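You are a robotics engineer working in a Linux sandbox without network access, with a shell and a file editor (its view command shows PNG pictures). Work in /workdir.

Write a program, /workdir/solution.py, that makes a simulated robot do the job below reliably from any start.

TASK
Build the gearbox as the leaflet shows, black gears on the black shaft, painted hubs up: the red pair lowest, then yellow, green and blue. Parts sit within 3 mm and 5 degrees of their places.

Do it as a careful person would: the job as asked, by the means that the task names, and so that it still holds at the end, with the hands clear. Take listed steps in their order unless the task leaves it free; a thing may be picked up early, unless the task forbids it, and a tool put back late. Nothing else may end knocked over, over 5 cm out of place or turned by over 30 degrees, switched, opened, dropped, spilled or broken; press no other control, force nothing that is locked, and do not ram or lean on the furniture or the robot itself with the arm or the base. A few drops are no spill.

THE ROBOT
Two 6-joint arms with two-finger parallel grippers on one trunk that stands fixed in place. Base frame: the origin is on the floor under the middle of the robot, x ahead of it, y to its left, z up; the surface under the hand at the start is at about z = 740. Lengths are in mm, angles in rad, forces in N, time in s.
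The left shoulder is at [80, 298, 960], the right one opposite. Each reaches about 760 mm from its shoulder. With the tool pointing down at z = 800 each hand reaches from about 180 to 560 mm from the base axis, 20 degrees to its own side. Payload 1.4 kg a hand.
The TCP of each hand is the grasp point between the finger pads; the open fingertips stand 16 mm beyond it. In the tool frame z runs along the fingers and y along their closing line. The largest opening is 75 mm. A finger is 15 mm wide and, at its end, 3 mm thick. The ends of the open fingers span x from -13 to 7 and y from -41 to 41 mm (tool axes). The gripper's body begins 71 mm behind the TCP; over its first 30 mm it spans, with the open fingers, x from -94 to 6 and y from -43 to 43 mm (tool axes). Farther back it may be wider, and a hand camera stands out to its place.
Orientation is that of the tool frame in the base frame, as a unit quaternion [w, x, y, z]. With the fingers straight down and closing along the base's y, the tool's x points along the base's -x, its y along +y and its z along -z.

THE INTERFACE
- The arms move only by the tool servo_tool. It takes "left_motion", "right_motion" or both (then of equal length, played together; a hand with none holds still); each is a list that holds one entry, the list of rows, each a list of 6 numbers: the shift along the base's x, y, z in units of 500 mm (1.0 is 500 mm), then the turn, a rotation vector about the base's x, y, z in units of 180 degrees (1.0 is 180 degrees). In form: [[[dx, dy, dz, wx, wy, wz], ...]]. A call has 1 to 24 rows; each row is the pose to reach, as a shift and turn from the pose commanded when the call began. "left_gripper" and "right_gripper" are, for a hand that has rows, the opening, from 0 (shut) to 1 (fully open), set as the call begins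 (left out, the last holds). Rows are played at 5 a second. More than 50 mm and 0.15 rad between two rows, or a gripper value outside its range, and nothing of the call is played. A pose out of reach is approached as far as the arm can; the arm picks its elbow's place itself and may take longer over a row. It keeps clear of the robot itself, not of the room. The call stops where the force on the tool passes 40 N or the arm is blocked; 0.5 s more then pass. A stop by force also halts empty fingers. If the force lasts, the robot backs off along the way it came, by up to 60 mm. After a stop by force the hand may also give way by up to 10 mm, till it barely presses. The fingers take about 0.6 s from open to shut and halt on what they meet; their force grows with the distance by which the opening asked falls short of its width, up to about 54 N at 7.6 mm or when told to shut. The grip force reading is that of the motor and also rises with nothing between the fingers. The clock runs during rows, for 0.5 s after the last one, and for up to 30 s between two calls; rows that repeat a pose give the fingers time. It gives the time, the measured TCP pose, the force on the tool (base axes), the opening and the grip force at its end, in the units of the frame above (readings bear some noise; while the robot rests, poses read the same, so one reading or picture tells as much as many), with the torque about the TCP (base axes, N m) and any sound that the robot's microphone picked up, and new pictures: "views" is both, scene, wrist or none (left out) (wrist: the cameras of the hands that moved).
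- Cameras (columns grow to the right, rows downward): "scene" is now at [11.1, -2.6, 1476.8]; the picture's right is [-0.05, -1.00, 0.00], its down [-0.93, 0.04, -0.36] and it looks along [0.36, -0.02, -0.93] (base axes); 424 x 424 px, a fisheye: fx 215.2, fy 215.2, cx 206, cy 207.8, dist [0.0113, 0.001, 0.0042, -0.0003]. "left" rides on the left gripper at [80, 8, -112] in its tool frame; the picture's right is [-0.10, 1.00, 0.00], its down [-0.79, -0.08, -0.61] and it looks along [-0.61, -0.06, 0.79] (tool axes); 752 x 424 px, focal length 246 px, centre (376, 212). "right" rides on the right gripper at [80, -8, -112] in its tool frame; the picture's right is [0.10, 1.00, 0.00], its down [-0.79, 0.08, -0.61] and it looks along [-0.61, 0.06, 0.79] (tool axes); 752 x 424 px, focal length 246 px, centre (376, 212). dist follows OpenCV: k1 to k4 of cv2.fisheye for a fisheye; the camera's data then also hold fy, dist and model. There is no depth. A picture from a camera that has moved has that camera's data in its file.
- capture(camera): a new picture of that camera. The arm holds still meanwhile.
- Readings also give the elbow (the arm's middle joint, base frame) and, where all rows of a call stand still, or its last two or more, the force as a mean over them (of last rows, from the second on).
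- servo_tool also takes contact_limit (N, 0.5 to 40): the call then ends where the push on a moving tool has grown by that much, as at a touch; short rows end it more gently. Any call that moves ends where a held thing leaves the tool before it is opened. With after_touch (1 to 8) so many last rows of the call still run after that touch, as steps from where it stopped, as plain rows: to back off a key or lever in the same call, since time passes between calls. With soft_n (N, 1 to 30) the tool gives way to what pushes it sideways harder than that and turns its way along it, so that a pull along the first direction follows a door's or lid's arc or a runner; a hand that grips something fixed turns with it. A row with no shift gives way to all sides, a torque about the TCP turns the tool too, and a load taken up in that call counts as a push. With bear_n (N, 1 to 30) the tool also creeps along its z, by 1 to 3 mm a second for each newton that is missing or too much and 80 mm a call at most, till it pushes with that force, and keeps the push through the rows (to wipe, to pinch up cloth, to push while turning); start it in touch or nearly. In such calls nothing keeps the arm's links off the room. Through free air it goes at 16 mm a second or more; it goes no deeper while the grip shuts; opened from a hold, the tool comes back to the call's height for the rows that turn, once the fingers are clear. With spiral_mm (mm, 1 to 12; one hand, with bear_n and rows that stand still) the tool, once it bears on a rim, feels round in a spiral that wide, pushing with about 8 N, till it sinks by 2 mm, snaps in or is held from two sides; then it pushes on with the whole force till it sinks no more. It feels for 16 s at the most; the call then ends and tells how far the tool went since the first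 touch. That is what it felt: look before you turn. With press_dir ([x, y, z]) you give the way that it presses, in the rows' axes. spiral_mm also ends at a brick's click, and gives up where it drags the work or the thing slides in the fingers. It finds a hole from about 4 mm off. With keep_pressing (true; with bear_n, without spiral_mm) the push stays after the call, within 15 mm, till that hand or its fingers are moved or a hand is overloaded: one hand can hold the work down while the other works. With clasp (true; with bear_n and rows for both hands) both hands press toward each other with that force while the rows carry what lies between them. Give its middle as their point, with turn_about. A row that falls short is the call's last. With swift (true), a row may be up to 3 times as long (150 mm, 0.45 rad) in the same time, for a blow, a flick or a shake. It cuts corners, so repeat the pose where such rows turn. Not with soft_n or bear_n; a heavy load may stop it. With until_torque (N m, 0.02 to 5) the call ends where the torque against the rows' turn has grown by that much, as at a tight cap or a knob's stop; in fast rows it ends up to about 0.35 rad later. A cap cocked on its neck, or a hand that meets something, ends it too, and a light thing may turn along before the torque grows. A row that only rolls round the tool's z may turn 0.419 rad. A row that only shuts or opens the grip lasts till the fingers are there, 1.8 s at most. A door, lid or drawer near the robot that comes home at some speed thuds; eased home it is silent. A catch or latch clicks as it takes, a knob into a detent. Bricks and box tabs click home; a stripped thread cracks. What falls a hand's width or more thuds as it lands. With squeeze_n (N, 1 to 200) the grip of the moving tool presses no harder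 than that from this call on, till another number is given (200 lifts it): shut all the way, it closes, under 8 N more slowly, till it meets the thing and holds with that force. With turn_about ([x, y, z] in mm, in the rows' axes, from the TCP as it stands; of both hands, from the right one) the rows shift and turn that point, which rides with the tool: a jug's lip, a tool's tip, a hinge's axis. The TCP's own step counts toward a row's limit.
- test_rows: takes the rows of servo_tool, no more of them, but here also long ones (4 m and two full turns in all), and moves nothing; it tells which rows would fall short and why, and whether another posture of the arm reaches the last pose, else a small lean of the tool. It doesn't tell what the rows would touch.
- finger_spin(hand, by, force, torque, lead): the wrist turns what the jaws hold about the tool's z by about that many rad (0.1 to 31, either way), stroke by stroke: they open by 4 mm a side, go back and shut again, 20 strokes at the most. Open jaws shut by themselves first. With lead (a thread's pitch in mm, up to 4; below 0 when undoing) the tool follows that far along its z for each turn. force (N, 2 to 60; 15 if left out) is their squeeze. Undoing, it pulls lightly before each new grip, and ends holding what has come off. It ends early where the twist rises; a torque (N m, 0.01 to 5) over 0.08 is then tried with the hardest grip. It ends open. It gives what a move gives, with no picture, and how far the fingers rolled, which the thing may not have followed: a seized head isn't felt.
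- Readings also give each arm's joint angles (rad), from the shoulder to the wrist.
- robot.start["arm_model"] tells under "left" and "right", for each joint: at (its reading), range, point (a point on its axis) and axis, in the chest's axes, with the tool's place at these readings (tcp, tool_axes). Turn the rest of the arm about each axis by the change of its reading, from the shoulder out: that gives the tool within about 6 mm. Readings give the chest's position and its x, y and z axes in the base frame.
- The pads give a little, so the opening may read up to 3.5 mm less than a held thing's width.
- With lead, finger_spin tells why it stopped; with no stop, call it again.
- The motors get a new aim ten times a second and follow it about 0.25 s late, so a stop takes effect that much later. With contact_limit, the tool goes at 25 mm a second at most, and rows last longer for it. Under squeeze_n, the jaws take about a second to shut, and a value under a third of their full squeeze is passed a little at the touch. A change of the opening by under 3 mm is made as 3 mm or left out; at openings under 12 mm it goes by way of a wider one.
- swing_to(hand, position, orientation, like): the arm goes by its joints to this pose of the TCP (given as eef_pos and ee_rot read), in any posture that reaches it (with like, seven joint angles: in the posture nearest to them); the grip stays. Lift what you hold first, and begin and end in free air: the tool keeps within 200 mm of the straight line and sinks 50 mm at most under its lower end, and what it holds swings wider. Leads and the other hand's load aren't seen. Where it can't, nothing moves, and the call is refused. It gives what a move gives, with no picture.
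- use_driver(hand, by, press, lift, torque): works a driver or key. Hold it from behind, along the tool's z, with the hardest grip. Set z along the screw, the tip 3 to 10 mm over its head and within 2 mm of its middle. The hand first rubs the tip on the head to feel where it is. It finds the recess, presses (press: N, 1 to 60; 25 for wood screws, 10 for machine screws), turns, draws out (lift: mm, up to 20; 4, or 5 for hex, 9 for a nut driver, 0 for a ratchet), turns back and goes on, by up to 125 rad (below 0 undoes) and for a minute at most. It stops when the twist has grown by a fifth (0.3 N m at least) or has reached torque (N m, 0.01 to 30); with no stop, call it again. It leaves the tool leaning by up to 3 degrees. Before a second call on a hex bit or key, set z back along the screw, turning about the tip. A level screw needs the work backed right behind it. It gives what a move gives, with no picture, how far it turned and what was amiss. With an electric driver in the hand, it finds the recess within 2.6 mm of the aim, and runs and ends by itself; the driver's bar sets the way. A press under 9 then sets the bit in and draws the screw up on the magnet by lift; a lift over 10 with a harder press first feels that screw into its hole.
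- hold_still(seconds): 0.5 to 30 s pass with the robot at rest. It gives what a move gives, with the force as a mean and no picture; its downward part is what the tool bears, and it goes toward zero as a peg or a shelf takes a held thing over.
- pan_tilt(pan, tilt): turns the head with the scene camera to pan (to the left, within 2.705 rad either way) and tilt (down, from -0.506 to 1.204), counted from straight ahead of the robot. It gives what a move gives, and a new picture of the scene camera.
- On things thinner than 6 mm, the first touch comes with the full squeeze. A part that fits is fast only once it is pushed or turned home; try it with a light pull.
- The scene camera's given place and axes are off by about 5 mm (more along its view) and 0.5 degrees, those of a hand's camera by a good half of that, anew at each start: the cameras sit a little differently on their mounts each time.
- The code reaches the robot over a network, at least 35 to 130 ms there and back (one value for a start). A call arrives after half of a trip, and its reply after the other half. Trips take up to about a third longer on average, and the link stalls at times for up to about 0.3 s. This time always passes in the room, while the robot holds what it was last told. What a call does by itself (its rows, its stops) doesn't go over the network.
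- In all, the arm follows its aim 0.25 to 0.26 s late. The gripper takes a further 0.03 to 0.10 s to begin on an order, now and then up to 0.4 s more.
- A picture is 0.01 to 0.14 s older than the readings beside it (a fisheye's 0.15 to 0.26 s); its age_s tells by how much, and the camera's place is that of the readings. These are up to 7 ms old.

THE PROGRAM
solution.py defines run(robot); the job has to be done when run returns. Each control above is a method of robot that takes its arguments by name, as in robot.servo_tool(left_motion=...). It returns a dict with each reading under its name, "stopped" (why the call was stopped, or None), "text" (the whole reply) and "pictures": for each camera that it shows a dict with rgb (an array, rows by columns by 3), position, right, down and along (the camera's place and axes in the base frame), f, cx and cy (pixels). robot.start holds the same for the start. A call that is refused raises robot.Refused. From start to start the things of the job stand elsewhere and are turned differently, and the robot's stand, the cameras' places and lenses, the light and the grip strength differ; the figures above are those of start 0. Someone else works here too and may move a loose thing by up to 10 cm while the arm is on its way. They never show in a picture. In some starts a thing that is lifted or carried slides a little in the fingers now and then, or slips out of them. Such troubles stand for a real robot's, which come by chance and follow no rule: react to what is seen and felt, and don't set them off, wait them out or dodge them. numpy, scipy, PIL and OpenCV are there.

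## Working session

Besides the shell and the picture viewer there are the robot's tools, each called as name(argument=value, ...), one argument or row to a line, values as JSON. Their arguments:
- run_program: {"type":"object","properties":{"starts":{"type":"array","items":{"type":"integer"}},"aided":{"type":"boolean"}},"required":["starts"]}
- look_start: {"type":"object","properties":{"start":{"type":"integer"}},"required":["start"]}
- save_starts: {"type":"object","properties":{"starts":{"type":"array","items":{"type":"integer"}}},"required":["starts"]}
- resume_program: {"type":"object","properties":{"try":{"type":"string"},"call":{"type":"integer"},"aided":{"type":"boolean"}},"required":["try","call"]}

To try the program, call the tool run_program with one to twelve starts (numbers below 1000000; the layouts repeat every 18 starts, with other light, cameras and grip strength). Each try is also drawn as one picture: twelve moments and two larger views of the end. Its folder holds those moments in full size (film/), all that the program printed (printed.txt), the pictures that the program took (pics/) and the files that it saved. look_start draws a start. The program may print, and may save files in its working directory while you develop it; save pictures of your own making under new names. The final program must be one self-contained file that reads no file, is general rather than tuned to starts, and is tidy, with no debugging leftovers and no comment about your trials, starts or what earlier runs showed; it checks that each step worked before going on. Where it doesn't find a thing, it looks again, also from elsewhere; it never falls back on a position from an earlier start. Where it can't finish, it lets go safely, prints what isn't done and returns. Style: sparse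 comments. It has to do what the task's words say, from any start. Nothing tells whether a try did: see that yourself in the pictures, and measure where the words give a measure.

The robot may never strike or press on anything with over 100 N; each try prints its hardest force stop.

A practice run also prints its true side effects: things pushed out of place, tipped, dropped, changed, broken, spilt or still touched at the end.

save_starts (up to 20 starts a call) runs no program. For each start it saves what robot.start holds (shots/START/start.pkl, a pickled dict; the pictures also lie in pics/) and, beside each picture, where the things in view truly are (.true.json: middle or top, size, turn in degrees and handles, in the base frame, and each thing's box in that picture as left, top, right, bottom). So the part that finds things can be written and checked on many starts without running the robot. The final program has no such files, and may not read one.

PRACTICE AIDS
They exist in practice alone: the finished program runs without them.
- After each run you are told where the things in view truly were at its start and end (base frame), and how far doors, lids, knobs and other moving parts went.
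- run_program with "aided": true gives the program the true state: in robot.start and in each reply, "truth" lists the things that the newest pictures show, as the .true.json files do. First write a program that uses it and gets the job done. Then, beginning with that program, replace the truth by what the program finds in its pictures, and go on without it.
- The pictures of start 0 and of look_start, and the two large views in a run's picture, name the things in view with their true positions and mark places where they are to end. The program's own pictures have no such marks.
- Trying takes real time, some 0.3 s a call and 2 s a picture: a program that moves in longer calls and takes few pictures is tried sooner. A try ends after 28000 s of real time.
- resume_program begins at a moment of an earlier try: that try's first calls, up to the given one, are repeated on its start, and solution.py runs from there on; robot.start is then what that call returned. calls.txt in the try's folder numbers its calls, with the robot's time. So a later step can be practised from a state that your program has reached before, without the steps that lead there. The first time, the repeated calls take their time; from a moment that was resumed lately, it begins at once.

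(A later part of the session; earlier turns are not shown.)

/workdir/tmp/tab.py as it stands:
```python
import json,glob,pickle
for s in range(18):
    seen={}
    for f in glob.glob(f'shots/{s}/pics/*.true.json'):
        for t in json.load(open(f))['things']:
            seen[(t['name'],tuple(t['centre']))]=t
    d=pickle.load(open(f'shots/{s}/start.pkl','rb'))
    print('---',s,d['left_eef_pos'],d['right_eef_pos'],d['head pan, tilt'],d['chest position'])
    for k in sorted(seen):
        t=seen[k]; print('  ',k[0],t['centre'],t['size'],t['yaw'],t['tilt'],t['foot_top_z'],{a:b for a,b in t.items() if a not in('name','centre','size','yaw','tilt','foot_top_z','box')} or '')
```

View /workdir/tmp/a.png

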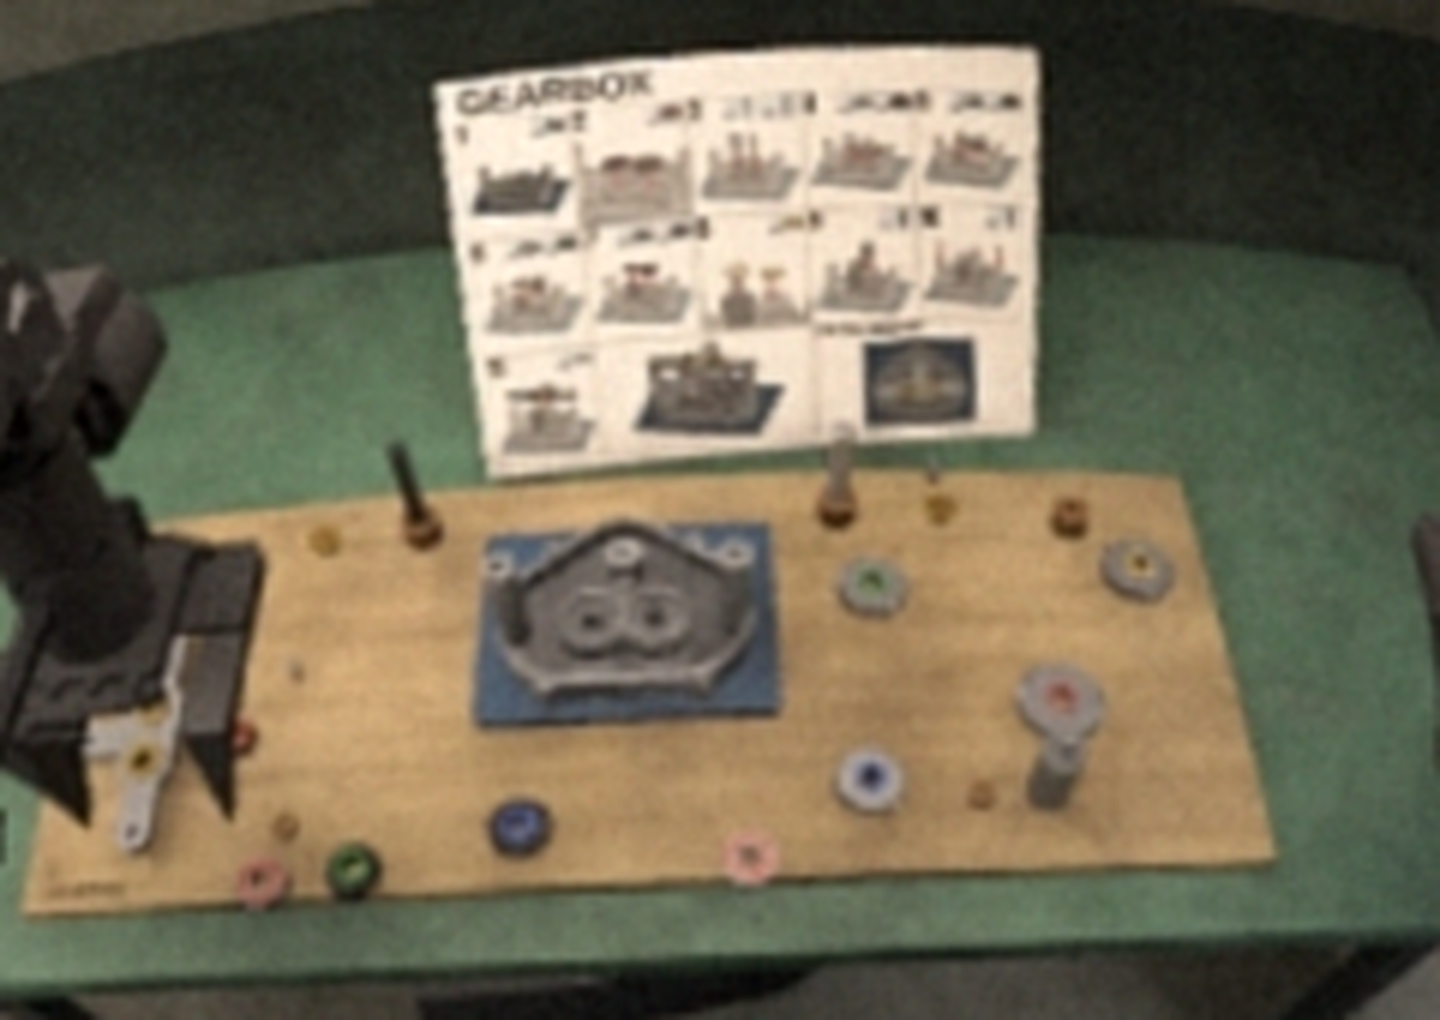

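View /workdir/tmp/b.png

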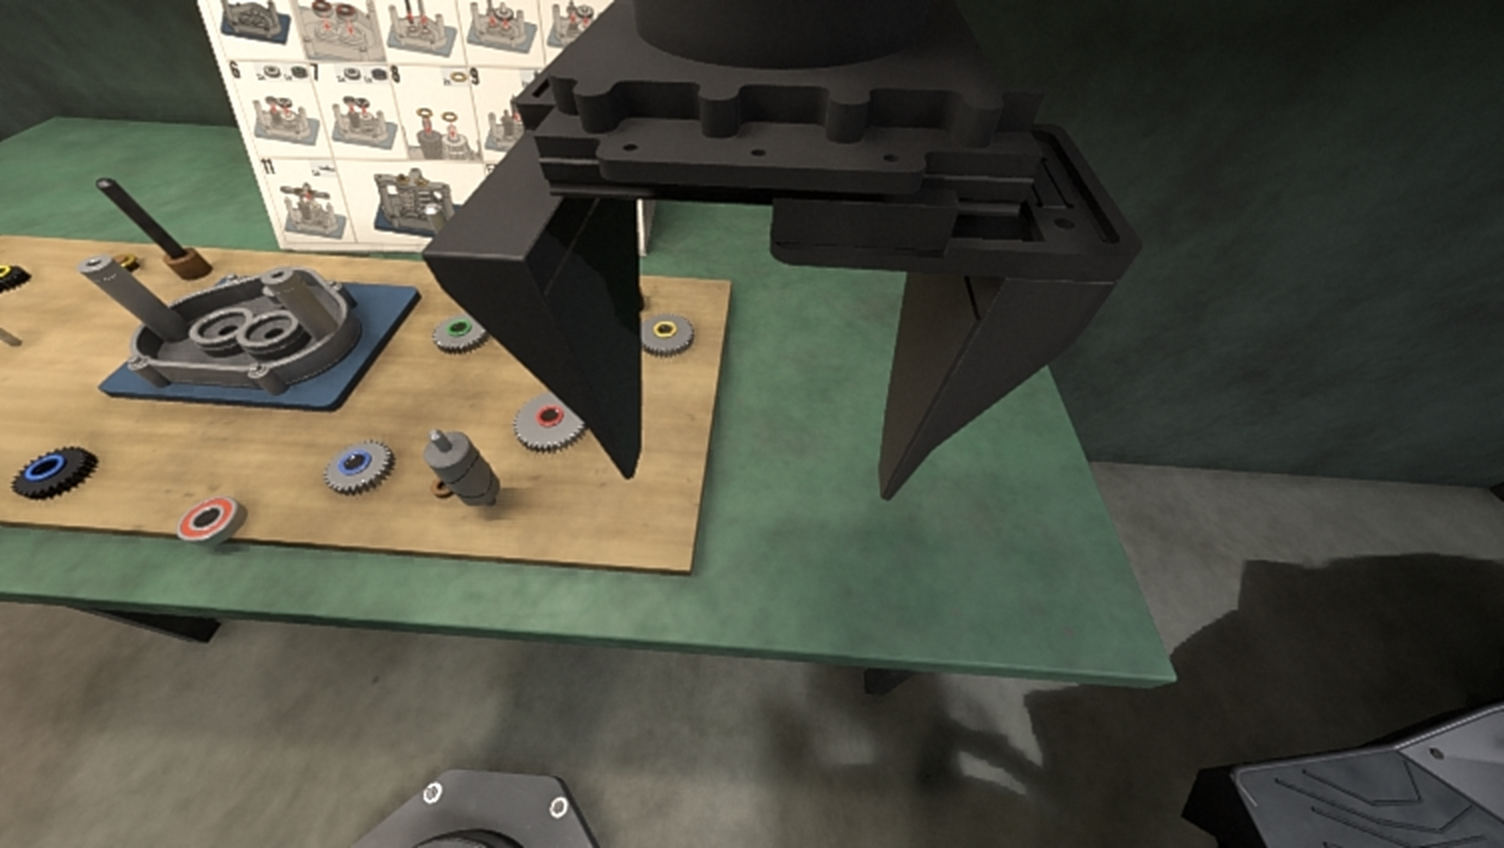

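```bash
cd /workdir; python3 tmp/tab.py | tail -n +150; python3 tmp/tab.py | awk '{print $1,$2,$3}' | sed 's/\[.*//' | sort | uniq -c | sort -rn | head -30
```

```text
   small silver gear [352.0, -197.0, 760.0] [47.0, 47.0, 13.0] -92.0 0 [754.0, 767.0] 
   smallest black gear [420.0, 164.0, 760.0] [25.0, 25.0, 13.0] -55.0 0 [754.0, 767.0] 
   smallest silver gear [374.0, -15.0, 760.0] [43.0, 43.0, 13.0] -19.0 0 [754.0, 767.0] 
   thrust washer [624.0, 285.0, 763.0] [26.0, 26.0, 2.0] -90.0 0 [762.0, 764.0] 
--- 9 [307.1, 130.9, 979.2] [301.1, -145.3, 979.6] [-0.024, 0.66] [-0.0, 0.1, 960.0]
   ball bearing [395.0, -376.0, 759.0] [35.0, 35.0, 11.0] -1.0 0 [754.0, 765.0] 
   ball bearing [415.0, 136.0, 759.0] [35.0, 35.0, 11.0] 14.0 0 [754.0, 765.0] 
   dowel pin [400.0, -72.0, 765.0] [8.0, 8.0, 22.0] -159.0 0 [754.0, 776.0] 
   dowel pin [475.0, 139.0, 765.0] [8.0, 8.0, 22.0] -99.0 0 [754.0, 776.0] 
   large black gear [601.0, 293.0, 760.0] [35.0, 35.0, 13.0] -18.0 0 [754.0, 767.0] 
   large silver gear [402.0, -208.0, 760.0] [52.0, 52.0, 13.0] 168.0 0 [754.0, 767.0] 
   largest black gear [572.0, 217.0, 760.0] [40.0, 40.0, 13.0] 20.0 0 [754.0, 767.0] 
   largest silver gear [580.0, -434.0, 760.0] [58.0, 58.0, 13.0] -148.0 0 [754.0, 767.0] 
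   main shaft [624.0, 110.0, 804.0] [15.0, 15.0, 100.0] -90.0 0 [754.0, 854.0] 
   output shaft [624.0, -190.0, 801.0] [15.0, 15.0, 94.0] -90.0 0 [754.0, 848.0] 
   small black gear [347.0, 28.0, 760.0] [31.0, 31.0, 13.0] -15.0 0 [754.0, 767.0] 
   small silver gear [564.0, -230.0, 760.0] [47.0, 47.0, 13.0] -138.0 0 [754.0, 767.0] 
   smallest black gear [302.0, 192.0, 746.0] [25.0, 25.0, 13.0] 88.0 180 [740.0, 753.0] 
   smallest silver gear [659.0, -77.0, 760.0] [43.0, 43.0, 13.0] -7.0 0 [754.0, 767.0] 
   thrust washer [624.0, -265.0, 763.0] [26.0, 26.0, 2.0] -90.0 0 [762.0, 764.0] 
   thrust washer [624.0, 185.0, 763.0] [26.0, 26.0, 2.0] -90.0 0 [762.0, 764.0] 
--- 10 [293.7, 409.1, 978.5] [293.0, -265.3, 979.1] [-0.375, 1.185] [-0.1, -0.0, 960.1]
   ball bearing [343.0, -302.0, 759.0] [35.0, 35.0, 11.0] 134.0 0 [754.0, 765.0] 
   ball bearing [402.0, 126.0, 759.0] [35.0, 35.0, 11.0] 80.0 0 [754.0, 765.0] 
   dowel pin [552.0, -401.0, 765.0] [8.0, 8.0, 22.0] -172.0 0 [754.0, 776.0] 
   end plate [459.0, 211.0, 770.0] [174.0, 82.0, 14.0] 0.0 0 [763.0, 777.0] 
   large black gear [340.0, 36.0, 760.0] [35.0, 35.0, 13.0] 178.0 0 [754.0, 767.0] 
   large silver gear [496.0, -314.0, 760.0] [52.0, 52.0, 13.0] -141.0 0 [754.0, 767.0] 
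   largest black gear [653.0, -55.0, 760.0] [40.0, 40.0, 13.0] 91.0 0 [754.0, 767.0] 
   largest silver gear [549.0, -538.0, 760.0] [58.0, 58.0, 13.0] 171.0 0 [754.0, 767.0] 
   main shaft [624.0, 10.0, 804.0] [15.0, 15.0, 100.0] -90.0 0 [754.0, 854.0] 
   output shaft [624.0, -290.0, 801.0] [15.0, 15.0, 94.0] -90.0 0 [754.0, 848.0] 
   shift drum [467.0, -457.0, 799.0] [28.0, 28.0, 91.0] 81.0 0 [754.0, 845.0] 
   small black gear [331.0, 88.0, 755.0] [31.0, 31.0, 13.0] -165.0 45 [737.0, 772.0] 
   small silver gear [527.0, -451.0, 760.0] [47.0, 47.0, 13.0] -4.0 0 [754.0, 767.0] 
   smallest black gear [343.0, 137.0, 760.0] [25.0, 25.0, 13.0] -127.0 0 [754.0, 767.0] 
   smallest silver gear [386.0, -152.0, 760.0] [43.0, 43.0, 13.0] 72.0 0 [754.0, 767.0] 
   thrust washer [624.0, -365.0, 763.0] [26.0, 26.0, 2.0] -90.0 0 [762.0, 764.0] 
--- 11 [257.7, 466.1, 978.2] [261.7, -457.3, 977.8] [-0.218, 1.201] [0.0, 0.1, 960.0]
   ball bearing [334.0, -241.0, 756.0] [35.0, 35.0, 11.0] 60.0 52 [734.0, 779.0] 
   ball bearing [551.0, 193.0, 759.0] [35.0, 35.0, 11.0] -103.0 0 [754.0, 765.0] 
   dowel pin [558.0, 148.0, 765.0] [8.0, 8.0, 22.0] 84.0 0 [754.0, 776.0] 
   dowel pin [582.0, -435.0, 765.0] [8.0, 8.0, 22.0] 156.0 0 [754.0, 776.0] 
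   end plate [459.0, 311.0, 770.0] [174.0, 82.0, 14.0] 0.0 0 [763.0, 777.0] 
   large black gear [605.0, 361.0, 760.0] [35.0, 35.0, 13.0] 100.0 0 [754.0, 767.0] 
   large silver gear [331.0, -146.0, 757.0] [52.0, 52.0, 13.0] -27.0 27 [736.0, 779.0] 
   largest black gear [459.0, 183.0, 760.0] [40.0, 40.0, 13.0] -120.0 0 [754.0, 767.0] 
   largest silver gear [331.0, -326.0, 758.0] [58.0, 58.0, 13.0] -127.0 25 [735.0, 781.0] 
   main shaft [624.0, 110.0, 804.0] [15.0, 15.0, 100.0] -90.0 0 [754.0, 854.0] 
   output shaft [624.0, -190.0, 801.0] [15.0, 15.0, 94.0] -90.0 0 [754.0, 848.0] 
   shift drum [541.0, -392.0, 799.0] [28.0, 28.0, 91.0] 25.0 0 [754.0, 845.0] 
   small black gear [470.0, 241.0, 760.0] [31.0, 31.0, 13.0] -94.0 0 [754.0, 767.0] 
   small silver gear [637.0, -429.0, 760.0] [47.0, 47.0, 13.0] -172.0 0 [754.0, 767.0] 
   smallest black gear [371.0, 173.0, 760.0] [25.0, 25.0, 13.0] -164.0 0 [754.0, 767.0] 
   smallest silver gear [473.0, -384.0, 760.0] [43.0, 43.0, 13.0] 83.0 0 [754.0, 767.0] 
--- 12 [285.2, 418.2, 977.7] [325.3, -223.4, 979.4] [0.143, 0.974] [-0.0, 0.0, 960.2]
   ball bearing [358.0, 46.0, 759.0] [35.0, 35.0, 11.0] 48.0 0 [754.0, 765.0] 
   ball bearing [519.0, -343.0, 759.0] [35.0, 35.0, 11.0] -150.0 0 [754.0, 765.0] 
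   dowel pin [433.0, 170.0, 765.0] [8.0, 8.0, 22.0] -71.0 0 [754.0, 776.0] 
   dowel pin [643.0, -360.0, 765.0] [8.0, 8.0, 22.0] -86.0 0 [754.0, 776.0] 
   large black gear [403.0, -21.0, 760.0] [35.0, 35.0, 13.0] -125.0 0 [754.0, 767.0] 
   large silver gear [454.0, -439.0, 760.0] [52.0, 52.0, 13.0] 23.0 0 [754.0, 767.0] 
   largest black gear [543.0, 94.0, 760.0] [40.0, 40.0, 13.0] -124.0 0 [754.0, 767.0] 
   largest silver gear [328.0, -270.0, 757.0] [58.0, 58.0, 13.0] 65.0 22 [736.0, 777.0] 
   main shaft [624.0, 60.0, 804.0] [15.0, 15.0, 100.0] -90.0 0 [754.0, 854.0] 
   output shaft [624.0, -240.0, 801.0] [15.0, 15.0, 94.0] -90.0 0 [754.0, 848.0] 
   small black gear [424.0, 130.0, 760.0] [31.0, 31.0, 13.0] 58.0 0 [754.0, 767.0] 
   small silver gear [334.0, -372.0, 758.0] [47.0, 47.0, 13.0] -79.0 35 [737.0, 780.0] 
   smallest black gear [639.0, 269.0, 760.0] [25.0, 25.0, 13.0] 118.0 0 [754.0, 767.0] 
   smallest silver gear [350.0, -89.0, 760.0] [43.0, 43.0, 13.0] -112.0 0 [754.0, 767.0] 
   thrust washer [624.0, -315.0, 763.0] [26.0, 26.0, 2.0] -90.0 0 [762.0, 764.0] 
   thrust washer [624.0, 135.0, 763.0] [26.0, 26.0, 2.0] -90.0 0 [762.0, 764.0] 
--- 13 [278.8, 429.3, 977.4] [235.5, -487.7, 978.7] [0.194, 1.201] [-0.0, -0.0, 960.1]
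   ball bearing [462.0, -241.0, 759.0] [35.0, 35.0, 11.0] 30.0 0 [754.0, 765.0] 
   ball bearing [521.0, 94.0, 759.0] [35.0, 35.0, 11.0] -28.0 0 [754.0, 765.0] 
   dowel pin [377.0, 21.0, 765.0] [8.0, 8.0, 22.0] -159.0 0 [754.0, 776.0] 
   dowel pin [480.0, -450.0, 765.0] [8.0, 8.0, 22.0] 8.0 0 [754.0, 776.0] 
   large black gear [458.0, 57.0, 760.0] [35.0, 35.0, 13.0] 12.0 0 [754.0, 767.0] 
   large silver gear [404.0, -80.0, 760.0] [52.0, 52.0, 13.0] 147.0 0 [754.0, 767.0] 
   largest black gear [332.0, 165.0, 757.0] [40.0, 40.0, 13.0] -66.0 37 [735.0, 778.0] 
   largest silver gear [538.0, -432.0, 760.0] [58.0, 58.0, 13.0] 164.0 0 [754.0, 767.0] 
   main shaft [624.0, 60.0, 804.0] [15.0, 15.0, 100.0] -90.0 0 [754.0, 854.0] 
   output shaft [624.0, -240.0, 801.0] [15.0, 15.0, 94.0] -90.0 0 [754.0, 848.0] 
   shift drum [354.0, -337.0, 799.0] [28.0, 28.0, 91.0] -76.0 0 [754.0, 845.0] 
   small black gear [640.0, 216.0, 760.0] [31.0, 31.0, 13.0] -88.0 0 [754.0, 767.0] 
   small silver gear [531.0, -230.0, 760.0] [47.0, 47.0, 13.0] -176.0 0 [754.0, 767.0] 
   smallest black gear [572.0, 103.0, 760.0] [25.0, 25.0, 13.0] 10.0 0 [754.0, 767.0] 
   smallest silver gear [444.0, -323.0, 760.0] [43.0, 43.0, 13.0] 114.0 0 [754.0, 767.0] 
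   thrust washer [624.0, -315.0, 763.0] [26.0, 26.0, 2.0] -90.0 0 [762.0, 764.0] 
--- 14 [240.2, 483.0, 978.2] [275.0, -435.1, 976.4] [-0.365, 1.201] [-0.0, 0.0, 960.1]
   ball bearing [352.0, -103.0, 759.0] [35.0, 35.0, 11.0] -33.0 0 [754.0, 765.0] 
   ball bearing [516.0, 281.0, 759.0] [35.0, 35.0, 11.0] -9.0 0 [754.0, 765.0] 
   dowel pin [386.0, -174.0, 765.0] [8.0, 8.0, 22.0] -144.0 0 [754.0, 776.0] 
   dowel pin [441.0, 174.0, 765.0] [8.0, 8.0, 22.0] -54.0 0 [754.0, 776.0] 
   end plate [459.0, 361.0, 770.0] [174.0, 82.0, 14.0] 0.0 0 [763.0, 777.0] 
   large black gear [543.0, 207.0, 760.0] [35.0, 35.0, 13.0] -165.0 0 [754.0, 767.0] 
   large silver gear [351.0, -22.0, 760.0] [52.0, 52.0, 13.0] 171.0 0 [754.0, 767.0] 
   largest black gear [340.0, 129.0, 760.0] [40.0, 40.0, 13.0] 66.0 0 [754.0, 767.0] 
   largest silver gear [324.0, -197.0, 756.0] [58.0, 58.0, 13.0] 127.0 20 [736.0, 776.0] 
   main shaft [624.0, 160.0, 804.0] [15.0, 15.0, 100.0] -90.0 0 [754.0, 854.0] 
   output shaft [624.0, -140.0, 801.0] [15.0, 15.0, 94.0] -90.0 0 [754.0, 848.0] 
   shift drum [574.0, -329.0, 799.0] [28.0, 28.0, 91.0] 134.0 0 [754.0, 845.0] 
   small black gear [346.0, 216.0, 760.0] [31.0, 31.0, 13.0] 104.0 0 [754.0, 767.0] 
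   small silver gear [479.0, -340.0, 760.0] [47.0, 47.0, 13.0] -155.0 0 [754.0, 767.0] 
   smallest black gear [394.0, 277.0, 760.0] [25.0, 25.0, 13.0] 120.0 0 [754.0, 767.0] 
   smallest silver gear [436.0, -265.0, 760.0] [43.0, 43.0, 13.0] -36.0 0 [754.0, 767.0] 
--- 15 [295.7, 158.4, 979.1] [275.2, -435.2, 977.0] [-0.342, 1.108] [0.1, 0.0, 960.0]
   ball bearing [362.0, -13.0, 759.0] [35.0, 35.0, 11.0] 121.0 0 [754.0, 765.0] 
   ball bearing [560.0, 248.0, 759.0] [35.0, 35.0, 11.0] -56.0 0 [754.0, 765.0] 
   dowel pin [392.0, 31.0, 765.0] [8.0, 8.0, 22.0] 103.0 0 [754.0, 776.0] 
   dowel pin [434.0, 100.0, 765.0] [8.0, 8.0, 22.0] 78.0 0 [754.0, 776.0] 
   large black gear [374.0, 101.0, 760.0] [35.0, 35.0, 13.0] 51.0 0 [754.0, 767.0] 
   large silver gear [549.0, -155.0, 760.0] [52.0, 52.0, 13.0] -90.0 0 [754.0, 767.0] 
   largest black gear [433.0, 198.0, 760.0] [40.0, 40.0, 13.0] 1.0 0 [754.0, 767.0] 
   largest silver gear [425.0, -325.0, 760.0] [58.0, 58.0, 13.0] 137.0 0 [754.0, 767.0] 
   main shaft [624.0, 160.0, 804.0] [15.0, 15.0, 100.0] -90.0 0 [754.0, 854.0] 
   output shaft [624.0, -140.0, 801.0] [15.0, 15.0, 94.0] -90.0 0 [754.0, 848.0] 
   shift drum [527.0, -310.0, 799.0] [28.0, 28.0, 91.0] 165.0 0 [754.0, 845.0] 
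   small black gear [331.0, 183.0, 755.0] [31.0, 31.0, 13.0] 93.0 45 [739.0, 771.0] 
   small silver gear [458.0, -199.0, 760.0] [47.0, 47.0, 13.0] -164.0 0 [754.0, 767.0] 
   smallest black gear [356.0, 280.0, 760.0] [25.0, 25.0, 13.0] 133.0 0 [754.0, 767.0] 
   smallest silver gear [346.0, -256.0, 760.0] [43.0, 43.0, 13.0] -169.0 0 [754.0, 767.0] 
   thrust washer [624.0, 235.0, 763.0] [26.0, 26.0, 2.0] -90.0 0 [762.0, 764.0] 
--- 16 [256.5, 467.5, 1011.6] [310.5, -125.7, 1007.2] [-0.061, 1.201] [-0.0, 0.1, 960.0]
   ball bearing [363.0, -138.0, 759.0] [35.0, 35.0, 11.0] -150.0 0 [754.0, 765.0] 
   ball bearing [465.0, 181.0, 759.0] [35.0, 35.0, 11.0] -166.0 0 [754.0, 765.0] 
   dowel pin [543.0, -394.0, 765.0] [8.0, 8.0, 22.0] 111.0 0 [754.0, 776.0] 
   dowel pin [581.0, 280.0, 765.0] [8.0, 8.0, 22.0] 22.0 0 [754.0, 776.0] 
   end plate [459.0, 311.0, 770.0] [174.0, 82.0, 14.0] 0.0 0 [763.0, 777.0] 
   large black gear [386.0, 129.0, 760.0] [35.0, 35.0, 13.0] -28.0 0 [754.0, 767.0] 
   large silver gear [391.0, -51.0, 760.0] [52.0, 52.0, 13.0] -24.0 0 [754.0, 767.0] 
   largest black gear [548.0, 135.0, 760.0] [40.0, 40.0, 13.0] 41.0 0 [754.0, 767.0] 
   largest silver gear [528.0, -247.0, 760.0] [58.0, 58.0, 13.0] 64.0 0 [754.0, 767.0] 
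   main shaft [624.0, 110.0, 804.0] [15.0, 15.0, 100.0] -90.0 0 [754.0, 854.0] 
   output shaft [624.0, -190.0, 801.0] [15.0, 15.0, 94.0] -90.0 0 [754.0, 848.0] 
   shift drum [675.0, -344.0, 785.0] [28.0, 28.0, 91.0] 73.0 0 [740.0, 831.0] 
   small black gear [538.0, 197.0, 760.0] [31.0, 31.0, 13.0] -141.0 0 [754.0, 767.0] 
   small silver gear [565.0, -344.0, 760.0] [47.0, 47.0, 13.0] 5.0 0 [754.0, 767.0] 
   smallest black gear [653.0, 295.0, 760.0] [25.0, 25.0, 13.0] -46.0 0 [754.0, 767.0] 
   smallest silver gear [420.0, -215.0, 760.0] [43.0, 43.0, 13.0] -11.0 0 [754.0, 767.0] 
--- 17 [303.7, 143.5, 978.9] [273.8, -439.8, 977.3] [0.347, 1.201] [-0.0, -0.1, 960.1]
   ball bearing [355.0, 322.0, 759.0] [35.0, 35.0, 11.0] 3.0 0 [754.0, 765.0] 
   ball bearing [502.0, -314.0, 759.0] [35.0, 35.0, 11.0] -160.0 0 [754.0, 765.0] 
   dowel pin [392.0, 149.0, 765.0] [8.0, 8.0, 22.0] 117.0 0 [754.0, 776.0] 
   dowel pin [464.0, -181.0, 765.0] [8.0, 8.0, 22.0] -98.0 0 [754.0, 776.0] 
   large black gear [459.0, 330.0, 760.0] [35.0, 35.0, 13.0] 40.0 0 [754.0, 767.0] 
   large silver gear [350.0, 79.0, 760.0] [52.0, 52.0, 13.0] 14.0 0 [754.0, 767.0] 
   largest black gear [342.0, 181.0, 760.0] [40.0, 40.0, 13.0] 103.0 0 [754.0, 767.0] 
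   largest silver gear [452.0, -239.0, 760.0] [58.0, 58.0, 13.0] 171.0 0 [754.0, 767.0] 
   main shaft [624.0, 210.0, 804.0] [15.0, 15.0, 100.0] -90.0 0 [754.0, 854.0] 
   output shaft [624.0, -90.0, 801.0] [15.0, 15.0, 94.0] -90.0 0 [754.0, 848.0] 
   shift drum [648.0, -294.0, 799.0] [28.0, 28.0, 91.0] -14.0 0 [754.0, 845.0] 
   small black gear [659.0, 381.0, 760.0] [31.0, 31.0, 13.0] 173.0 0 [754.0, 767.0] 
   small silver gear [579.0, -306.0, 760.0] [47.0, 47.0, 13.0] 82.0 0 [754.0, 767.0] 
   smallest black gear [535.0, 196.0, 760.0] [25.0, 25.0, 13.0] 84.0 0 [754.0, 767.0] 
   smallest silver gear [356.0, -75.0, 760.0] [43.0, 43.0, 13.0] 143.0 0 [754.0, 767.0] 
   thrust washer [624.0, 285.0, 763.0] [26.0, 26.0, 2.0] -90.0 0 [762.0, 764.0] 
     36 ball bearing 
     33 dowel pin 
     19 thrust washer 
     18 smallest silver gear
     18 small silver gear
     18 small black gear
     18 output shaft 
     18 main shaft 
     18 largest silver gear
     18 largest black gear
     18 large silver gear
     18 large black gear
     17 smallest black gear
     13 shift drum 
      7 end plate 
      1 gearbox board 
      1 --- 9 
      1 --- 8 
      1 --- 7 
      1 --- 6 
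      1 --- 5 
      1 --- 4 
      1 --- 3 
      1 --- 2 
      1 --- 17 
      1 --- 16 
      1 --- 15 
      1 --- 14 
      1 --- 13 
      1 --- 12 
```

```bash
cd /workdir; cat > solution.py <<'E'
import numpy as np, os, sys, pickle
from scipy.spatial.transform import Rotation as Rot
def Rq(q): return Rot.from_quat([q[1],q[2],q[3],q[0]])
DOWN=Rot.from_matrix([[-1,0,0],[0,1,0],[0,0,-1]])
def run(robot):
    print(os.getcwd(), os.listdir('.'), os.path.exists('/workdir/tmp'), sys.version)
    print([a for a in dir(robot)])
    r=robot.start
    print(r.get('truth'))
    cmd={h:[np.array(r[h+'_eef_pos']),Rq(r[h+'_ee_rot'])] for h in('left','right')}
    def go(h,p,R,views='wrist',**k):
        p=np.array(p,float)
        d=p-cmd[h][0]; w=(R*cmd[h][1].inv()).as_rotvec()
        n=int(max(np.linalg.norm(d)/30,np.linalg.norm(w)/0.12,1))+1
        rows=[list(d*(i+1)/n/500)+list(w*(i+1)/n/np.pi) for i in range(n)]
        rows+= [rows[-1]]*2
        r=robot.servo_tool(**{h+'_motion':[rows]},views=views,**k)
        cmd[h]=[p,R]
        print(h,p,'->',r['text'])
        return r
    def pose(yaw=0,pitch=0): return Rot.from_euler('z',yaw,degrees=True)*Rot.from_euler('y',-pitch,degrees=True)*DOWN
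    go('left',[450,200,950],pose())
    go('left',[500,100,900],pose())
    go('left',[600,130,1020],pose(0,40))
    go('left',[660,130,1000],pose(0,50))
    go('left',[680,150,960],pose(0,50))
    go('left',[680,60,1000],pose(-10,50))
    go('left',[680,60,960],pose(-10,50))
    go('left',[500,200,1000],pose(0,0))
    go('left',[500,400,900],pose(0,0))
    go('left',[500,400,850],pose(0,-20))
    go('right',[450,-200,950],pose())
    go('right',[600,-30,1000],pose(10,40))
    go('right',[680,-10,1000],pose(10,50))
    go('right',[680,-10,960],pose(10,50))
    go('right',[500,-100,1000],pose(0,0))
E
```

```text
(no output)
```

run_program(
  starts=[0],
  aided=true,
)

```text
start 0: the program ran to its end; ended at 26 s after 15 calls; force stops 0; side effects: none; picture: runs/003_start0/film.png
truly, at the start (base frame, mm): ball bearing middle [348.0, 295.0, 759.0], turned 147.0 degrees; main shaft middle [624.0, 210.0, 804.0], turned -90.0 degrees; thrust washer middle [624.0, 285.0, 763.0], turned -90.0 degrees; dowel pin middle [506.0, 290.0, 765.0], turned 117.0 degrees; ball bearing middle [348.0, -16.0, 759.0], turned -30.0 degrees; output shaft middle [624.0, -90.0, 801.0], turned -90.0 degrees; thrust washer middle [624.0, -165.0, 763.0], turned -90.0 degrees; dowel pin middle [656.0, -164.0, 765.0], turned -122.0 degrees; smallest black gear middle [457.0, 327.0, 760.0], turned -16.0 degrees; largest silver gear middle [457.0, -227.0, 760.0], turned 23.0 degrees; small black gear middle [589.0, 381.0, 760.0], turned 66.0 degrees; large silver gear middle [570.0, -304.0, 760.0], turned 147.0 degrees; large black gear middle [353.0, 234.0, 760.0], turned -56.0 degrees; small silver gear middle [554.0, -109.0, 760.0], turned -110.0 degrees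; largest black gear middle [377.0, 127.0, 760.0], turned -127.0 degrees; smallest silver gear middle [400.0, -94.0, 760.0], turned -107.0 degrees
truly, at the end (base frame, mm): ball bearing middle [348.0, 295.0, 759.0], turned 147.0 degrees; main shaft middle [624.0, 210.0, 804.0], turned -90.0 degrees; thrust washer middle [624.0, 285.0, 763.0], turned -90.0 degrees; dowel pin middle [506.0, 290.0, 765.0], turned 117.0 degrees; ball bearing middle [348.0, -16.0, 759.0], turned -30.0 degrees; output shaft middle [624.0, -90.0, 801.0], turned -90.0 degrees; thrust washer middle [624.0, -165.0, 763.0], turned -90.0 degrees; dowel pin middle [656.0, -164.0, 765.0], turned -122.0 degrees; smallest black gear middle [457.0, 327.0, 760.0], turned -16.0 degrees; largest silver gear middle [457.0, -227.0, 760.0], turned 23.0 degrees; small black gear middle [589.0, 381.0, 760.0], turned 66.0 degrees; large silver gear middle [570.0, -304.0, 760.0], turned 147.0 degrees; large black gear middle [353.0, 234.0, 760.0], turned -56.0 degrees; small silver gear middle [554.0, -109.0, 760.0], turned -110.0 degrees; largest black gear middle [377.0, 127.0, 760.0], turned -127.0 degrees; smallest silver gear middle [400.0, -94.0, 760.0], turned -107.0 degrees
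3.6, 983.3]
right_ee_rot: [0.238, -0.059, 0.969, 0.026]
right_force: [-0.5, -0.6, 0.4]
right_moment: [0.04, 0.02, -0.02]
right_gripper_width: 75.0
right_finger_force: 0.0
right_joint angles: [0.428, 1.028, 0.0, 0.283, 1.36, 1.691, 0.278]
right_elbow: [284.0, -198.2, 1096.1]
right hand out of reach, approached as far as the arm can: row 1 (row 1: the arm can't take that pose from this posture; short by 25.0 mm and 0.052 rad)
right joints allow a turn about the tool's z of: [1.745, 0.0]
chest position: [-0.1, -0.1, 960.1]
chest axes: [[1.0, 0.0, 0.0], [0.0, 1.0, 0.0], [0.0, 0.0, 1.0]]
head pan, tilt: [-0.045, 1.201]
right [680. -10. 960.] -> clock: 24.8
left_eef_pos: [575.9, 377.5, 854.3]
left_ee_rot: [0.104, 0.036, 0.994, -0.024]
left_force: [0.3, -0.9, -0.7]
left_mean force: [0.27, 0.15, -1.27]
left_moment: [0.04, -0.14, 0.01]
left_gripper_width: 75.0
left_finger_force: 0.0
left_joint angles: [-0.159, 1.283, 0.0, 0.274, 1.391, 1.484, -0.223]
left_elbow: [329.9, 343.1, 1035.0]
right_eef_pos: [549.5, -86.1, 938.3]
right_ee_rot: [0.226, -0.059, 0.972, 0.02]
right_force: [3.1, 1.8, 0.6]
right_mean force: [2.39, 1.09, 0.55]
right_moment: [0.02, 0.01, 0.0]
right_gripper_width: 75.0
right_finger_force: 0.1
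right_joint angles: [0.428, 0.864, 0.0, 0.78, 1.058, 1.691, 0.279]
right_elbow: [261.0, -208.9, 1131.9]
right joints allow a turn about the tool's z of: [1.745, -2.443]
chest position: [-0.1, -0.1, 960.1]
chest axes: [[1.0, 0.0, 0.0], [0.0, 1.0, 0.0], [0.0, 0.0, 1.0]]
head pan, tilt: [-0.045, 1.201]
right [ 500. -100. 1000.] -> clock: 26.3
left_eef_pos: [576.0, 377.5, 854.4]
left_ee_rot: [0.104, 0.036, 0.994, -0.024]
left_force: [0.3, 0.4, -1.1]
left_moment: [0.01, -0.12, 0.01]
left_gripper_width: 75.0
left_finger_force: 0.0
left_joint angles: [-0.159, 1.283, 0.0, 0.274, 1.391, 1.484, -0.223]
left_elbow: [329.9, 343.1, 1035.0]
right_eef_pos: [478.3, -125.7, 956.9]
right_ee_rot: [0.061, -0.025, 0.998, 0.003]
right_force: [3.3, 1.9, -0.1]
right_moment: [-0.01, 0.03, 0.01]
right_gripper_width: 75.0
right_finger_force: 0.1
right_joint angles: [0.377, 0.894, 0.0, 0.616, 1.515, 1.606, 0.325]
right_elbow: [269.8, -217.1, 1126.0]
right hand out of reach, approached as far as the arm can: row 4 (row 4: joint 4 at its end (1 is at the shoulder); short by 15.0 mm and 0.087 rad)
right joints allow a turn about the tool's z of: [1.745, -2.443]
chest position: [-0.1, -0.1, 960.1]
chest axes: [[1.0, 0.0, 0.0], [0.0, 1.0, 0.0], [0.0, 0.0, 1.0]]
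head pan, tilt: [-0.045, 1.201]
```

```bash
cd /workdir; ls -R runs/003_start0 | head -80; cat runs/003_start0/calls.txt | cut -c1-200; head -c 9000 runs/003_start0/printed.txt | cut -c1-600
```

```text
runs/003_start0:
calls.txt
film
film.png
pics
printed.txt
solution.py

runs/003_start0/film:
00_0s.png
01_0s.png
02_6s.png
03_6s.png
04_11s.png
05_11s.png
06_17s.png
07_17s.png
08_23s.png
09_23s.png
10_26s.png
11_26s.png

runs/003_start0/pics:
000_left.json
000_left.png
000_right.json
000_right.png
000_scene.json
000_scene.png
001_left.json
001_left.png
002_left.json
002_left.png
003_left.json
003_left.png
005_left.json
005_left.png
006_left.json
006_left.png
007_left.json
007_left.png
009_left.json
009_left.png
010_left.json
010_left.png
011_left.json
011_left.png
013_left.json
013_left.png
014_right.json
014_right.png
015_right.json
015_right.png
017_right.json
017_right.png
018_right.json
018_right.png
019_right.json
019_right.png
1 2.3 s servo_tool
2 3.5 s servo_tool
3 5.8 s servo_tool
4 7.4 s servo_tool
5 8.9 s servo_tool
6 10.8 s servo_tool
7 12.2 s servo_tool
8 14.0 s servo_tool
9 16.6 s servo_tool
10 17.9 s servo_tool
11 20.7 s servo_tool
12 22.5 s servo_tool
13 23.4 s servo_tool
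14 24.8 s servo_tool
15 26.3 s servo_tool
/workdir/runs/003_start0 ['.link', 'solution.py', 'printed.txt', 'pics'] True 3.13.15 (main, Aug  5 2026, 12:25:43) [GCC 15.3.0]
['Refused', '__class__', '__delattr__', '__dict__', '__dir__', '__doc__', '__eq__', '__firstlineno__', '__format__', '__ge__', '__getattr__', '__getattribute__', '__getstate__', '__gt__', '__hash__', '__init__', '__init_subclass__', '__le__', '__lt__', '__module__', '__ne__', '__new__', '__reduce__', '__reduce_ex__', '__repr__', '__setattr__', '__sizeof__', '__static_attributes__', '__str__', '__subclasshook__', '__weakref__', '_answer', '_n', 'start']
[{'name': 'ball bearing', 'centre': [348.0, 295.0, 759.0], 'size': [35.0, 35.0, 11.0], 'yaw': 147.0, 'tilt': 0, 'foot_top_z': [754.0, 765.0]}, {'name': 'main shaft', 'centre': [624.0, 210.0, 804.0], 'size': [15.0, 15.0, 100.0], 'yaw': -90.0, 'tilt': 0, 'foot_top_z': [754.0, 854.0]}, {'name': 'thrust washer', 'centre': [624.0, 285.0, 763.0], 'size': [26.0, 26.0, 2.0], 'yaw': -90.0, 'tilt': 0, 'foot_top_z': [762.0, 764.0]}, {'name': 'dowel pin', 'centre': [506.0, 290.0, 765.0], 'size': [8.0, 8.0, 22.0], 'yaw': 117.0, 'tilt': 0, 'foot_top_z': [754.0, 776.0]}, {'name': 'ball bearing', 'centre': [3
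left [450. 200. 950.] -> clock: 2.3
left_eef_pos: [449.6, 198.0, 949.2]
left_ee_rot: [0.005, 0.005, 1.0, -0.005]
left_force: [-2.1, 0.6, -1.0]
left_mean force: [-1.41, 0.67, -0.37]
left_moment: [-0.02, 0.04, 0.0]
left_gripper_width: 75.0
left_finger_force: 0.0
left_joint angles: [0.229, 0.71, 0.0, 0.981, 1.438, 1.564, 0.218]
left_elbow: [247.0, 255.9, 1160.0]
right_eef_pos: [296.2, -399.8, 977.5]
right_ee_rot: [-0.006, 0.004, 1.0, -0.002]
right_force: [0.6, -1.3, -0.2]
right_mean force: [-0.11, -0.11, 0.0]
right_moment: [-0.01, 0.05, 0.01]
right_gripper_width: 75.0
right_finger_force: 0.0
right_joint angles: [-0.339, 0.105, 0.0, 1.726, 1.319, 1.578, -0.33]
right_elbow: [104.9, -316.1, 1222.9]
left joints allow a turn about the tool's z of: [2.269, -1.745]
chest position: [-0.1, -0.1, 960.1]
chest axes: [[1.0, 0.0, 0.0], [0.0, 1.0, 0.0], [0.0, 0.0, 1.0]]
head pan, tilt: [-0.045, 1.201]
left [500. 100. 900.] -> clock: 3.5
left_eef_pos: [502.0, 138.3, 919.5]
left_ee_rot: [0.055, 0.006, 0.998, -0.022]
left_force: [-2.4, 1.4, -2.3]
left_moment: [-0.11, -0.21, 0.02]
left_gripper_width: 75.0
left_finger_force: 0.0
left_joint angles: [0.319, 0.967, 0.0, 0.632, 1.424, 1.562, 0.307]
left_elbow: [285.0, 224.9, 1110.1]
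left hand out of reach, approached as far as the arm can: row 3 (row 3: joint 4 at its end (1 is at the shoulder); short by 8.0 mm and 0.0 rad)
right_eef_pos: [296.2, -399.8, 977.5]
right_ee_rot: [-0.006, 0.004, 1.0, -0.002]
right_force: [1.4, 0.2, 1.2]
right_moment: [0.03, 0.0, 0.01]
right_gripper_width: 75.0
right_finger_force: 0.0
right_joint angles: [-0.339, 0.105, 0.0, 1.726, 1.319, 1.578, -0.33]
right_elbow: [104.9, -316.1, 1222.9]
left joints allow a turn about the tool's z of: [2.443, -1.745]
chest position: [-0.1, -0.1, 960.1]
chest axes: [[1.0, 0.0, 0.0], [0.0, 1.0, 0.0], [0.0, 0.0, 1.0]]
head pan, tilt: [-0.045, 1.201]
left [ 600.  130. 1020.] -> clock: 5.8
left_eef_pos: [574.1, 174.1, 1036.9]
left_ee_rot: [0.336, -0.001, 0.942, -0.004]
left_force: [2.6, -2.0, 1.1]
left_mean force: [2.16, -0.83, 1.54]
left_moment: [-0.03, 0.0, -0.02]
left_gripper_width: 75.0
left_finger_force: 0.1
left_joint angles: [0.274, 0.623, 0.0, 0.878, 0.972, 1.735, 0.216]
left_elbow: [228.1, 253.0, 1173.9]
right_eef_pos: [296.2, -399.8, 977.5]
right_ee_rot: [-0.006, 0.004, 1.0, -0.002]
right_force: [0.0, -1.2, 0.2]
right_mean force: [0.03, 0.0, -0.04]
right_moment: [0.03, -0.03, -0.02]
right_gripper_width: 75.0
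right_finger_force: 0.1
right_joint angles: [-0.339, 0.105, 0.0, 1.726, 1.319, 1.578, -0.33]
right_elbow: [104.9, -316.1, 1222.9]
left joints allow a turn about the tool's z of: [2.269, -1.745]
chest position: [-0.1, -0.1, 960.1]
chest axes: [[1.0, 0.0, 0.0], [0.0, 1.0, 0.0], [0.0, 0.0, 1.0]]
head pan, tilt: [-0.045, 1.201]
left [ 660.  130. 1000.] -> clock: 7.4
left_eef_pos: [633.0, 174.5, 1021.2]
left_ee_rot: [0.419, 0.001, 0.908, -0.005]
left_force: [1.8, -0.4, 0.9]
left_mean force: [0.2, -0.31, 0.15]
left_moment: [-0.04, 0.02, -0.01]
left_gripper_width: 75.0
left_finger_force: 0.0
left_joint angles: [0.255, 0.684, 0.0, 0.942, 0.663, 1.754, 0.169]
left_elbow: [241.1, 252.9, 1165.1]
right_eef_pos: [296.2, -399.8, 977.5]
right_ee_rot: [-0.006, 0.004, 1.0, -0.002]
right_force: [0.2, 0.3, 0.0]
right_mean force: [0.01, -0.14, -0.21]
right_moment: [0.01, -0.01, 0.0]
right_gripper_width: 75.0
right_finger_force: 0.1
right_joint angles: [-0.339, 0.105, 0.0, 1.728, 1.319, 1.578, -0.33]
right_elbow: [104.9, -316.1, 1222.9]
left joints allow a turn about the tool's z of: [2.269, -1.92]
chest position: [-0.1, -0.1, 960.1]
chest axes: [[1.0, 0.0, 0.0], [0.0, 1.0, 0.0], [0.0, 0.0, 1.0]]
head pan, tilt: [-0.045, 1.201]
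left [680. 150. 960.] -> clock: 8.9
left_eef_pos: [653.8, 197.5, 982.3]
left_ee_rot: [0.424, -0.003, 0.906, 0.001]
left_force: [-2.3, 0.3, -0.7]
left_mean force: [-0.5, -0.37, 0.24]
left_moment: [0.0, 0.02, 0.04]
left_gripper_width: 75.0
left_finger_force: 0.1
left_joint angles: [0.206, 0.733, 0.0, 1.019, 0.524, 1.733, 0.138]
left_elbow: [253.0, 260.0, 1155.9]
right_eef_pos: [296.1, -399.8, 977.5]
right_ee_rot: [-0.006, 0.004, 1.0, -0.002]
right_force: [-0.3, 0.5, 0.1]
right_mean force: [-0.08, -0.35, -0.03]
right_moment: [-0.02, 0.02, 0.0]
right_gripper_width: 75.0
right_finger_force: 0.1
right_joint angles: [-0.339, 0.105, 0.0, 1.728, 1.319, 1.578, -0.33]
right_elbow: [104.9, -316.1, 1222.9]
left joints allow a turn about the tool's z of: [2.094, -1.92]
chest position: [-0.1, -0.1, 960.1]
chest axes: [[1.0, 0.0, 0.0], [0.0, 1.0, 0.0], [0.0, 0.0, 1.0]]
head pan, tilt: [-0.045, 1.201]
left [ 680.   60. 1000.] -> clock: 10.8
left_eef_pos: [660.7, 106.1, 1030.1]
left_ee_rot: [0.439, 0.073, 0.895, -0.041]
left_force: [-1.3, 0.2, -0.3]
left_mean force: [-1.23, 0.11, 0.05]
left_moment: [-0.06, 0.02, -0.01]
left_gripper_width: 75.0
left_finger_force: 0.2
left_joint angles: [0.339, 1.005, 0.0, 0.351, 0.88, 1.698, 0.112]
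left_elbow: [288.9, 218.9, 1101.0]
right_eef_pos: [296.1, -399.7, 977.4]
right_ee_rot: [-0.006, 0.004, 1.0, -0.002]
right_force: [0.2, 0.8, 0.3]
right_mean force: [0.14, 0.21, -0.36]
right_moment: [0.03, 0.0, 0.02]
right_gripper_width: 75.0
right_finger_force: 0.0
right_joint angles: [-0.339, 0.105, 0.0, 1.728, 1.319, 1.578, -0.33]
right_elbow: [104.9, -316.1, 1222.9]
left joints allow a turn about the tool's z of: [0.0, -0.349]
chest position: [-0.1, -0.1, 960.1]
chest axes: [[1.0, 0.0, 0.0], [0.0, 1.0, 0.0], [0.0, 0.0, 1.0]]
head pan, tilt: [-0.045, 1.201]
left [680.  60. 960.] -> clock: 12.2
left_eef_pos: [653.0, 107.3, 974.5]
left_ee_rot: [0.41, 0.078, 0.908, -0.034]
left_force: [2.3, -1.2, 0.8]
left_mean force: [2.97, -1.0, 0.45]
left_moment: [-0.01, 0.03, 0.0]
left_gripper_width: 75.0
left_finger_force: 0.0
left_joint angles: [0.34, 0.89, 0.0, 0.759, 0.651, 1.7, 0.112]
left_elbow: [272.1, 225.1, 1125.8]
right_eef_pos: [296.1, -399.7, 977.4]
right_ee_rot: [-0.006, 0.004, 1.0, -0.002]
right_force: [0.0, -0.2, 0.5]
right_mean force: [-0.37, -0.35, 0.06]
right_moment: [-0.01, 0.01, -0.02]
right_gripper_width: 75.0
right_finger_force: 0.0
right_joint angles: [-0.339, 0.105, 0.
```

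View /workdir/runs/003_start0/film.png

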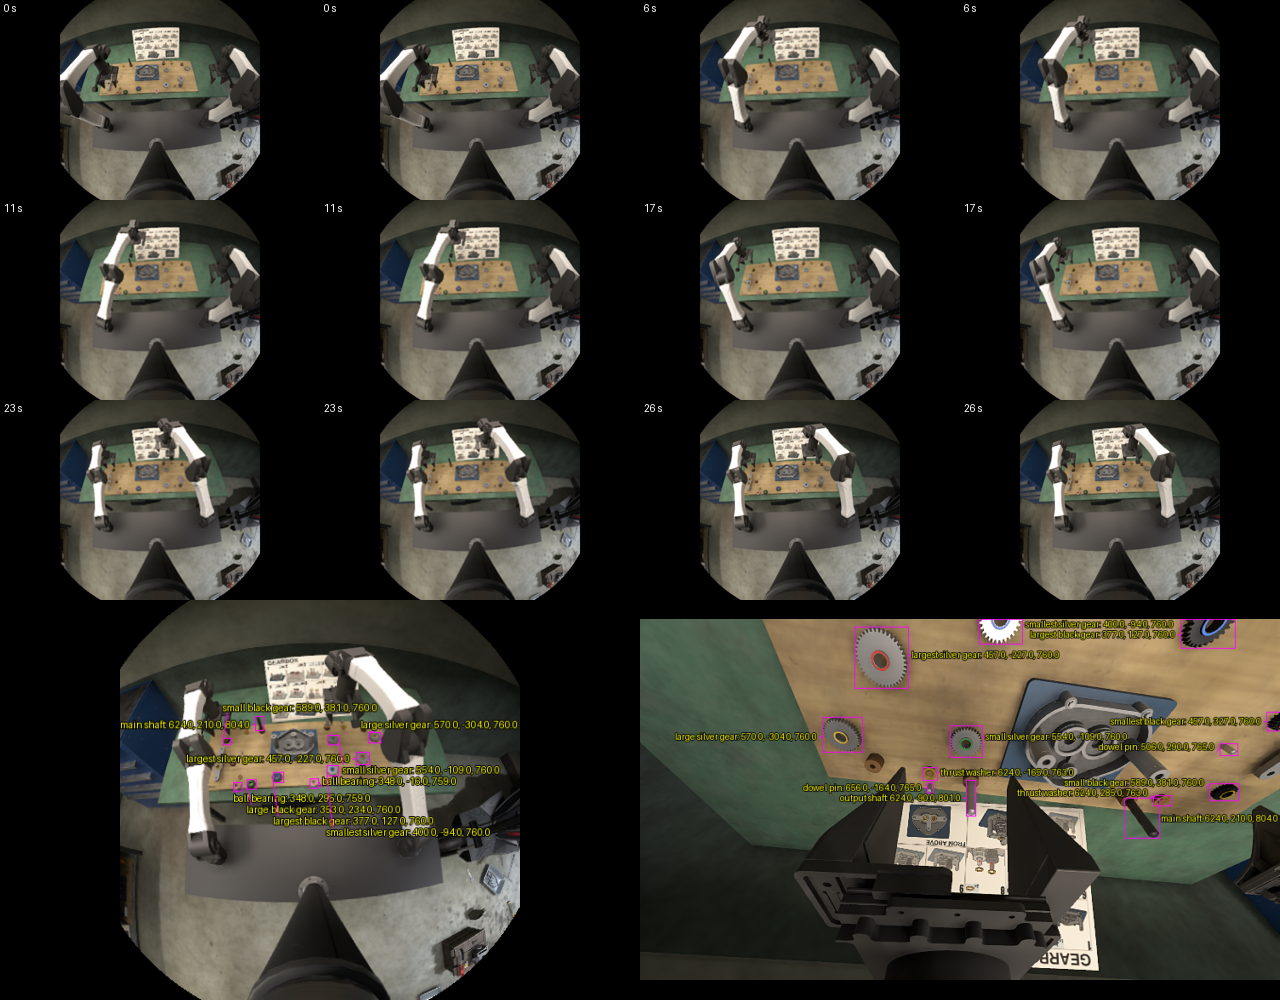

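```bash
cd /workdir; cat > tmp/v.py <<'E'
import sys
from PIL import Image
# usage: v.py out scale cols files...   (wrist pictures are rotated 180)
out,sc,cols=sys.argv[1],float(sys.argv[2]),int(sys.argv[3])
ims=[]
for f in sys.argv[4:]:
    crop=None
    if ':' in f: f,c=f.split(':'); crop=tuple(map(int,c.split(',')))
    im=Image.open(f).convert('RGB')
    if im.size==(752,424): im=im.rotate(180)
    if crop: im=im.crop(crop)
    ims.append(im.resize((int(im.width*sc),int(im.height*sc)),Image.LANCZOS))
w=max(i.width for i in ims);h=max(i.height for i in ims)
rows=(len(ims)+cols-1)//cols
o=Image.new('RGB',(w*cols,h*rows))
for k,i in enumerate(ims): o.paste(i,(k%cols*w,k//cols*h))
o.save(out)
E
P=runs/003_start0/pics; python3 tmp/v.py tmp/a.png 1 2 $P/00[1-9]_left.png $P/010_left.png
```

```text
(no output)
```

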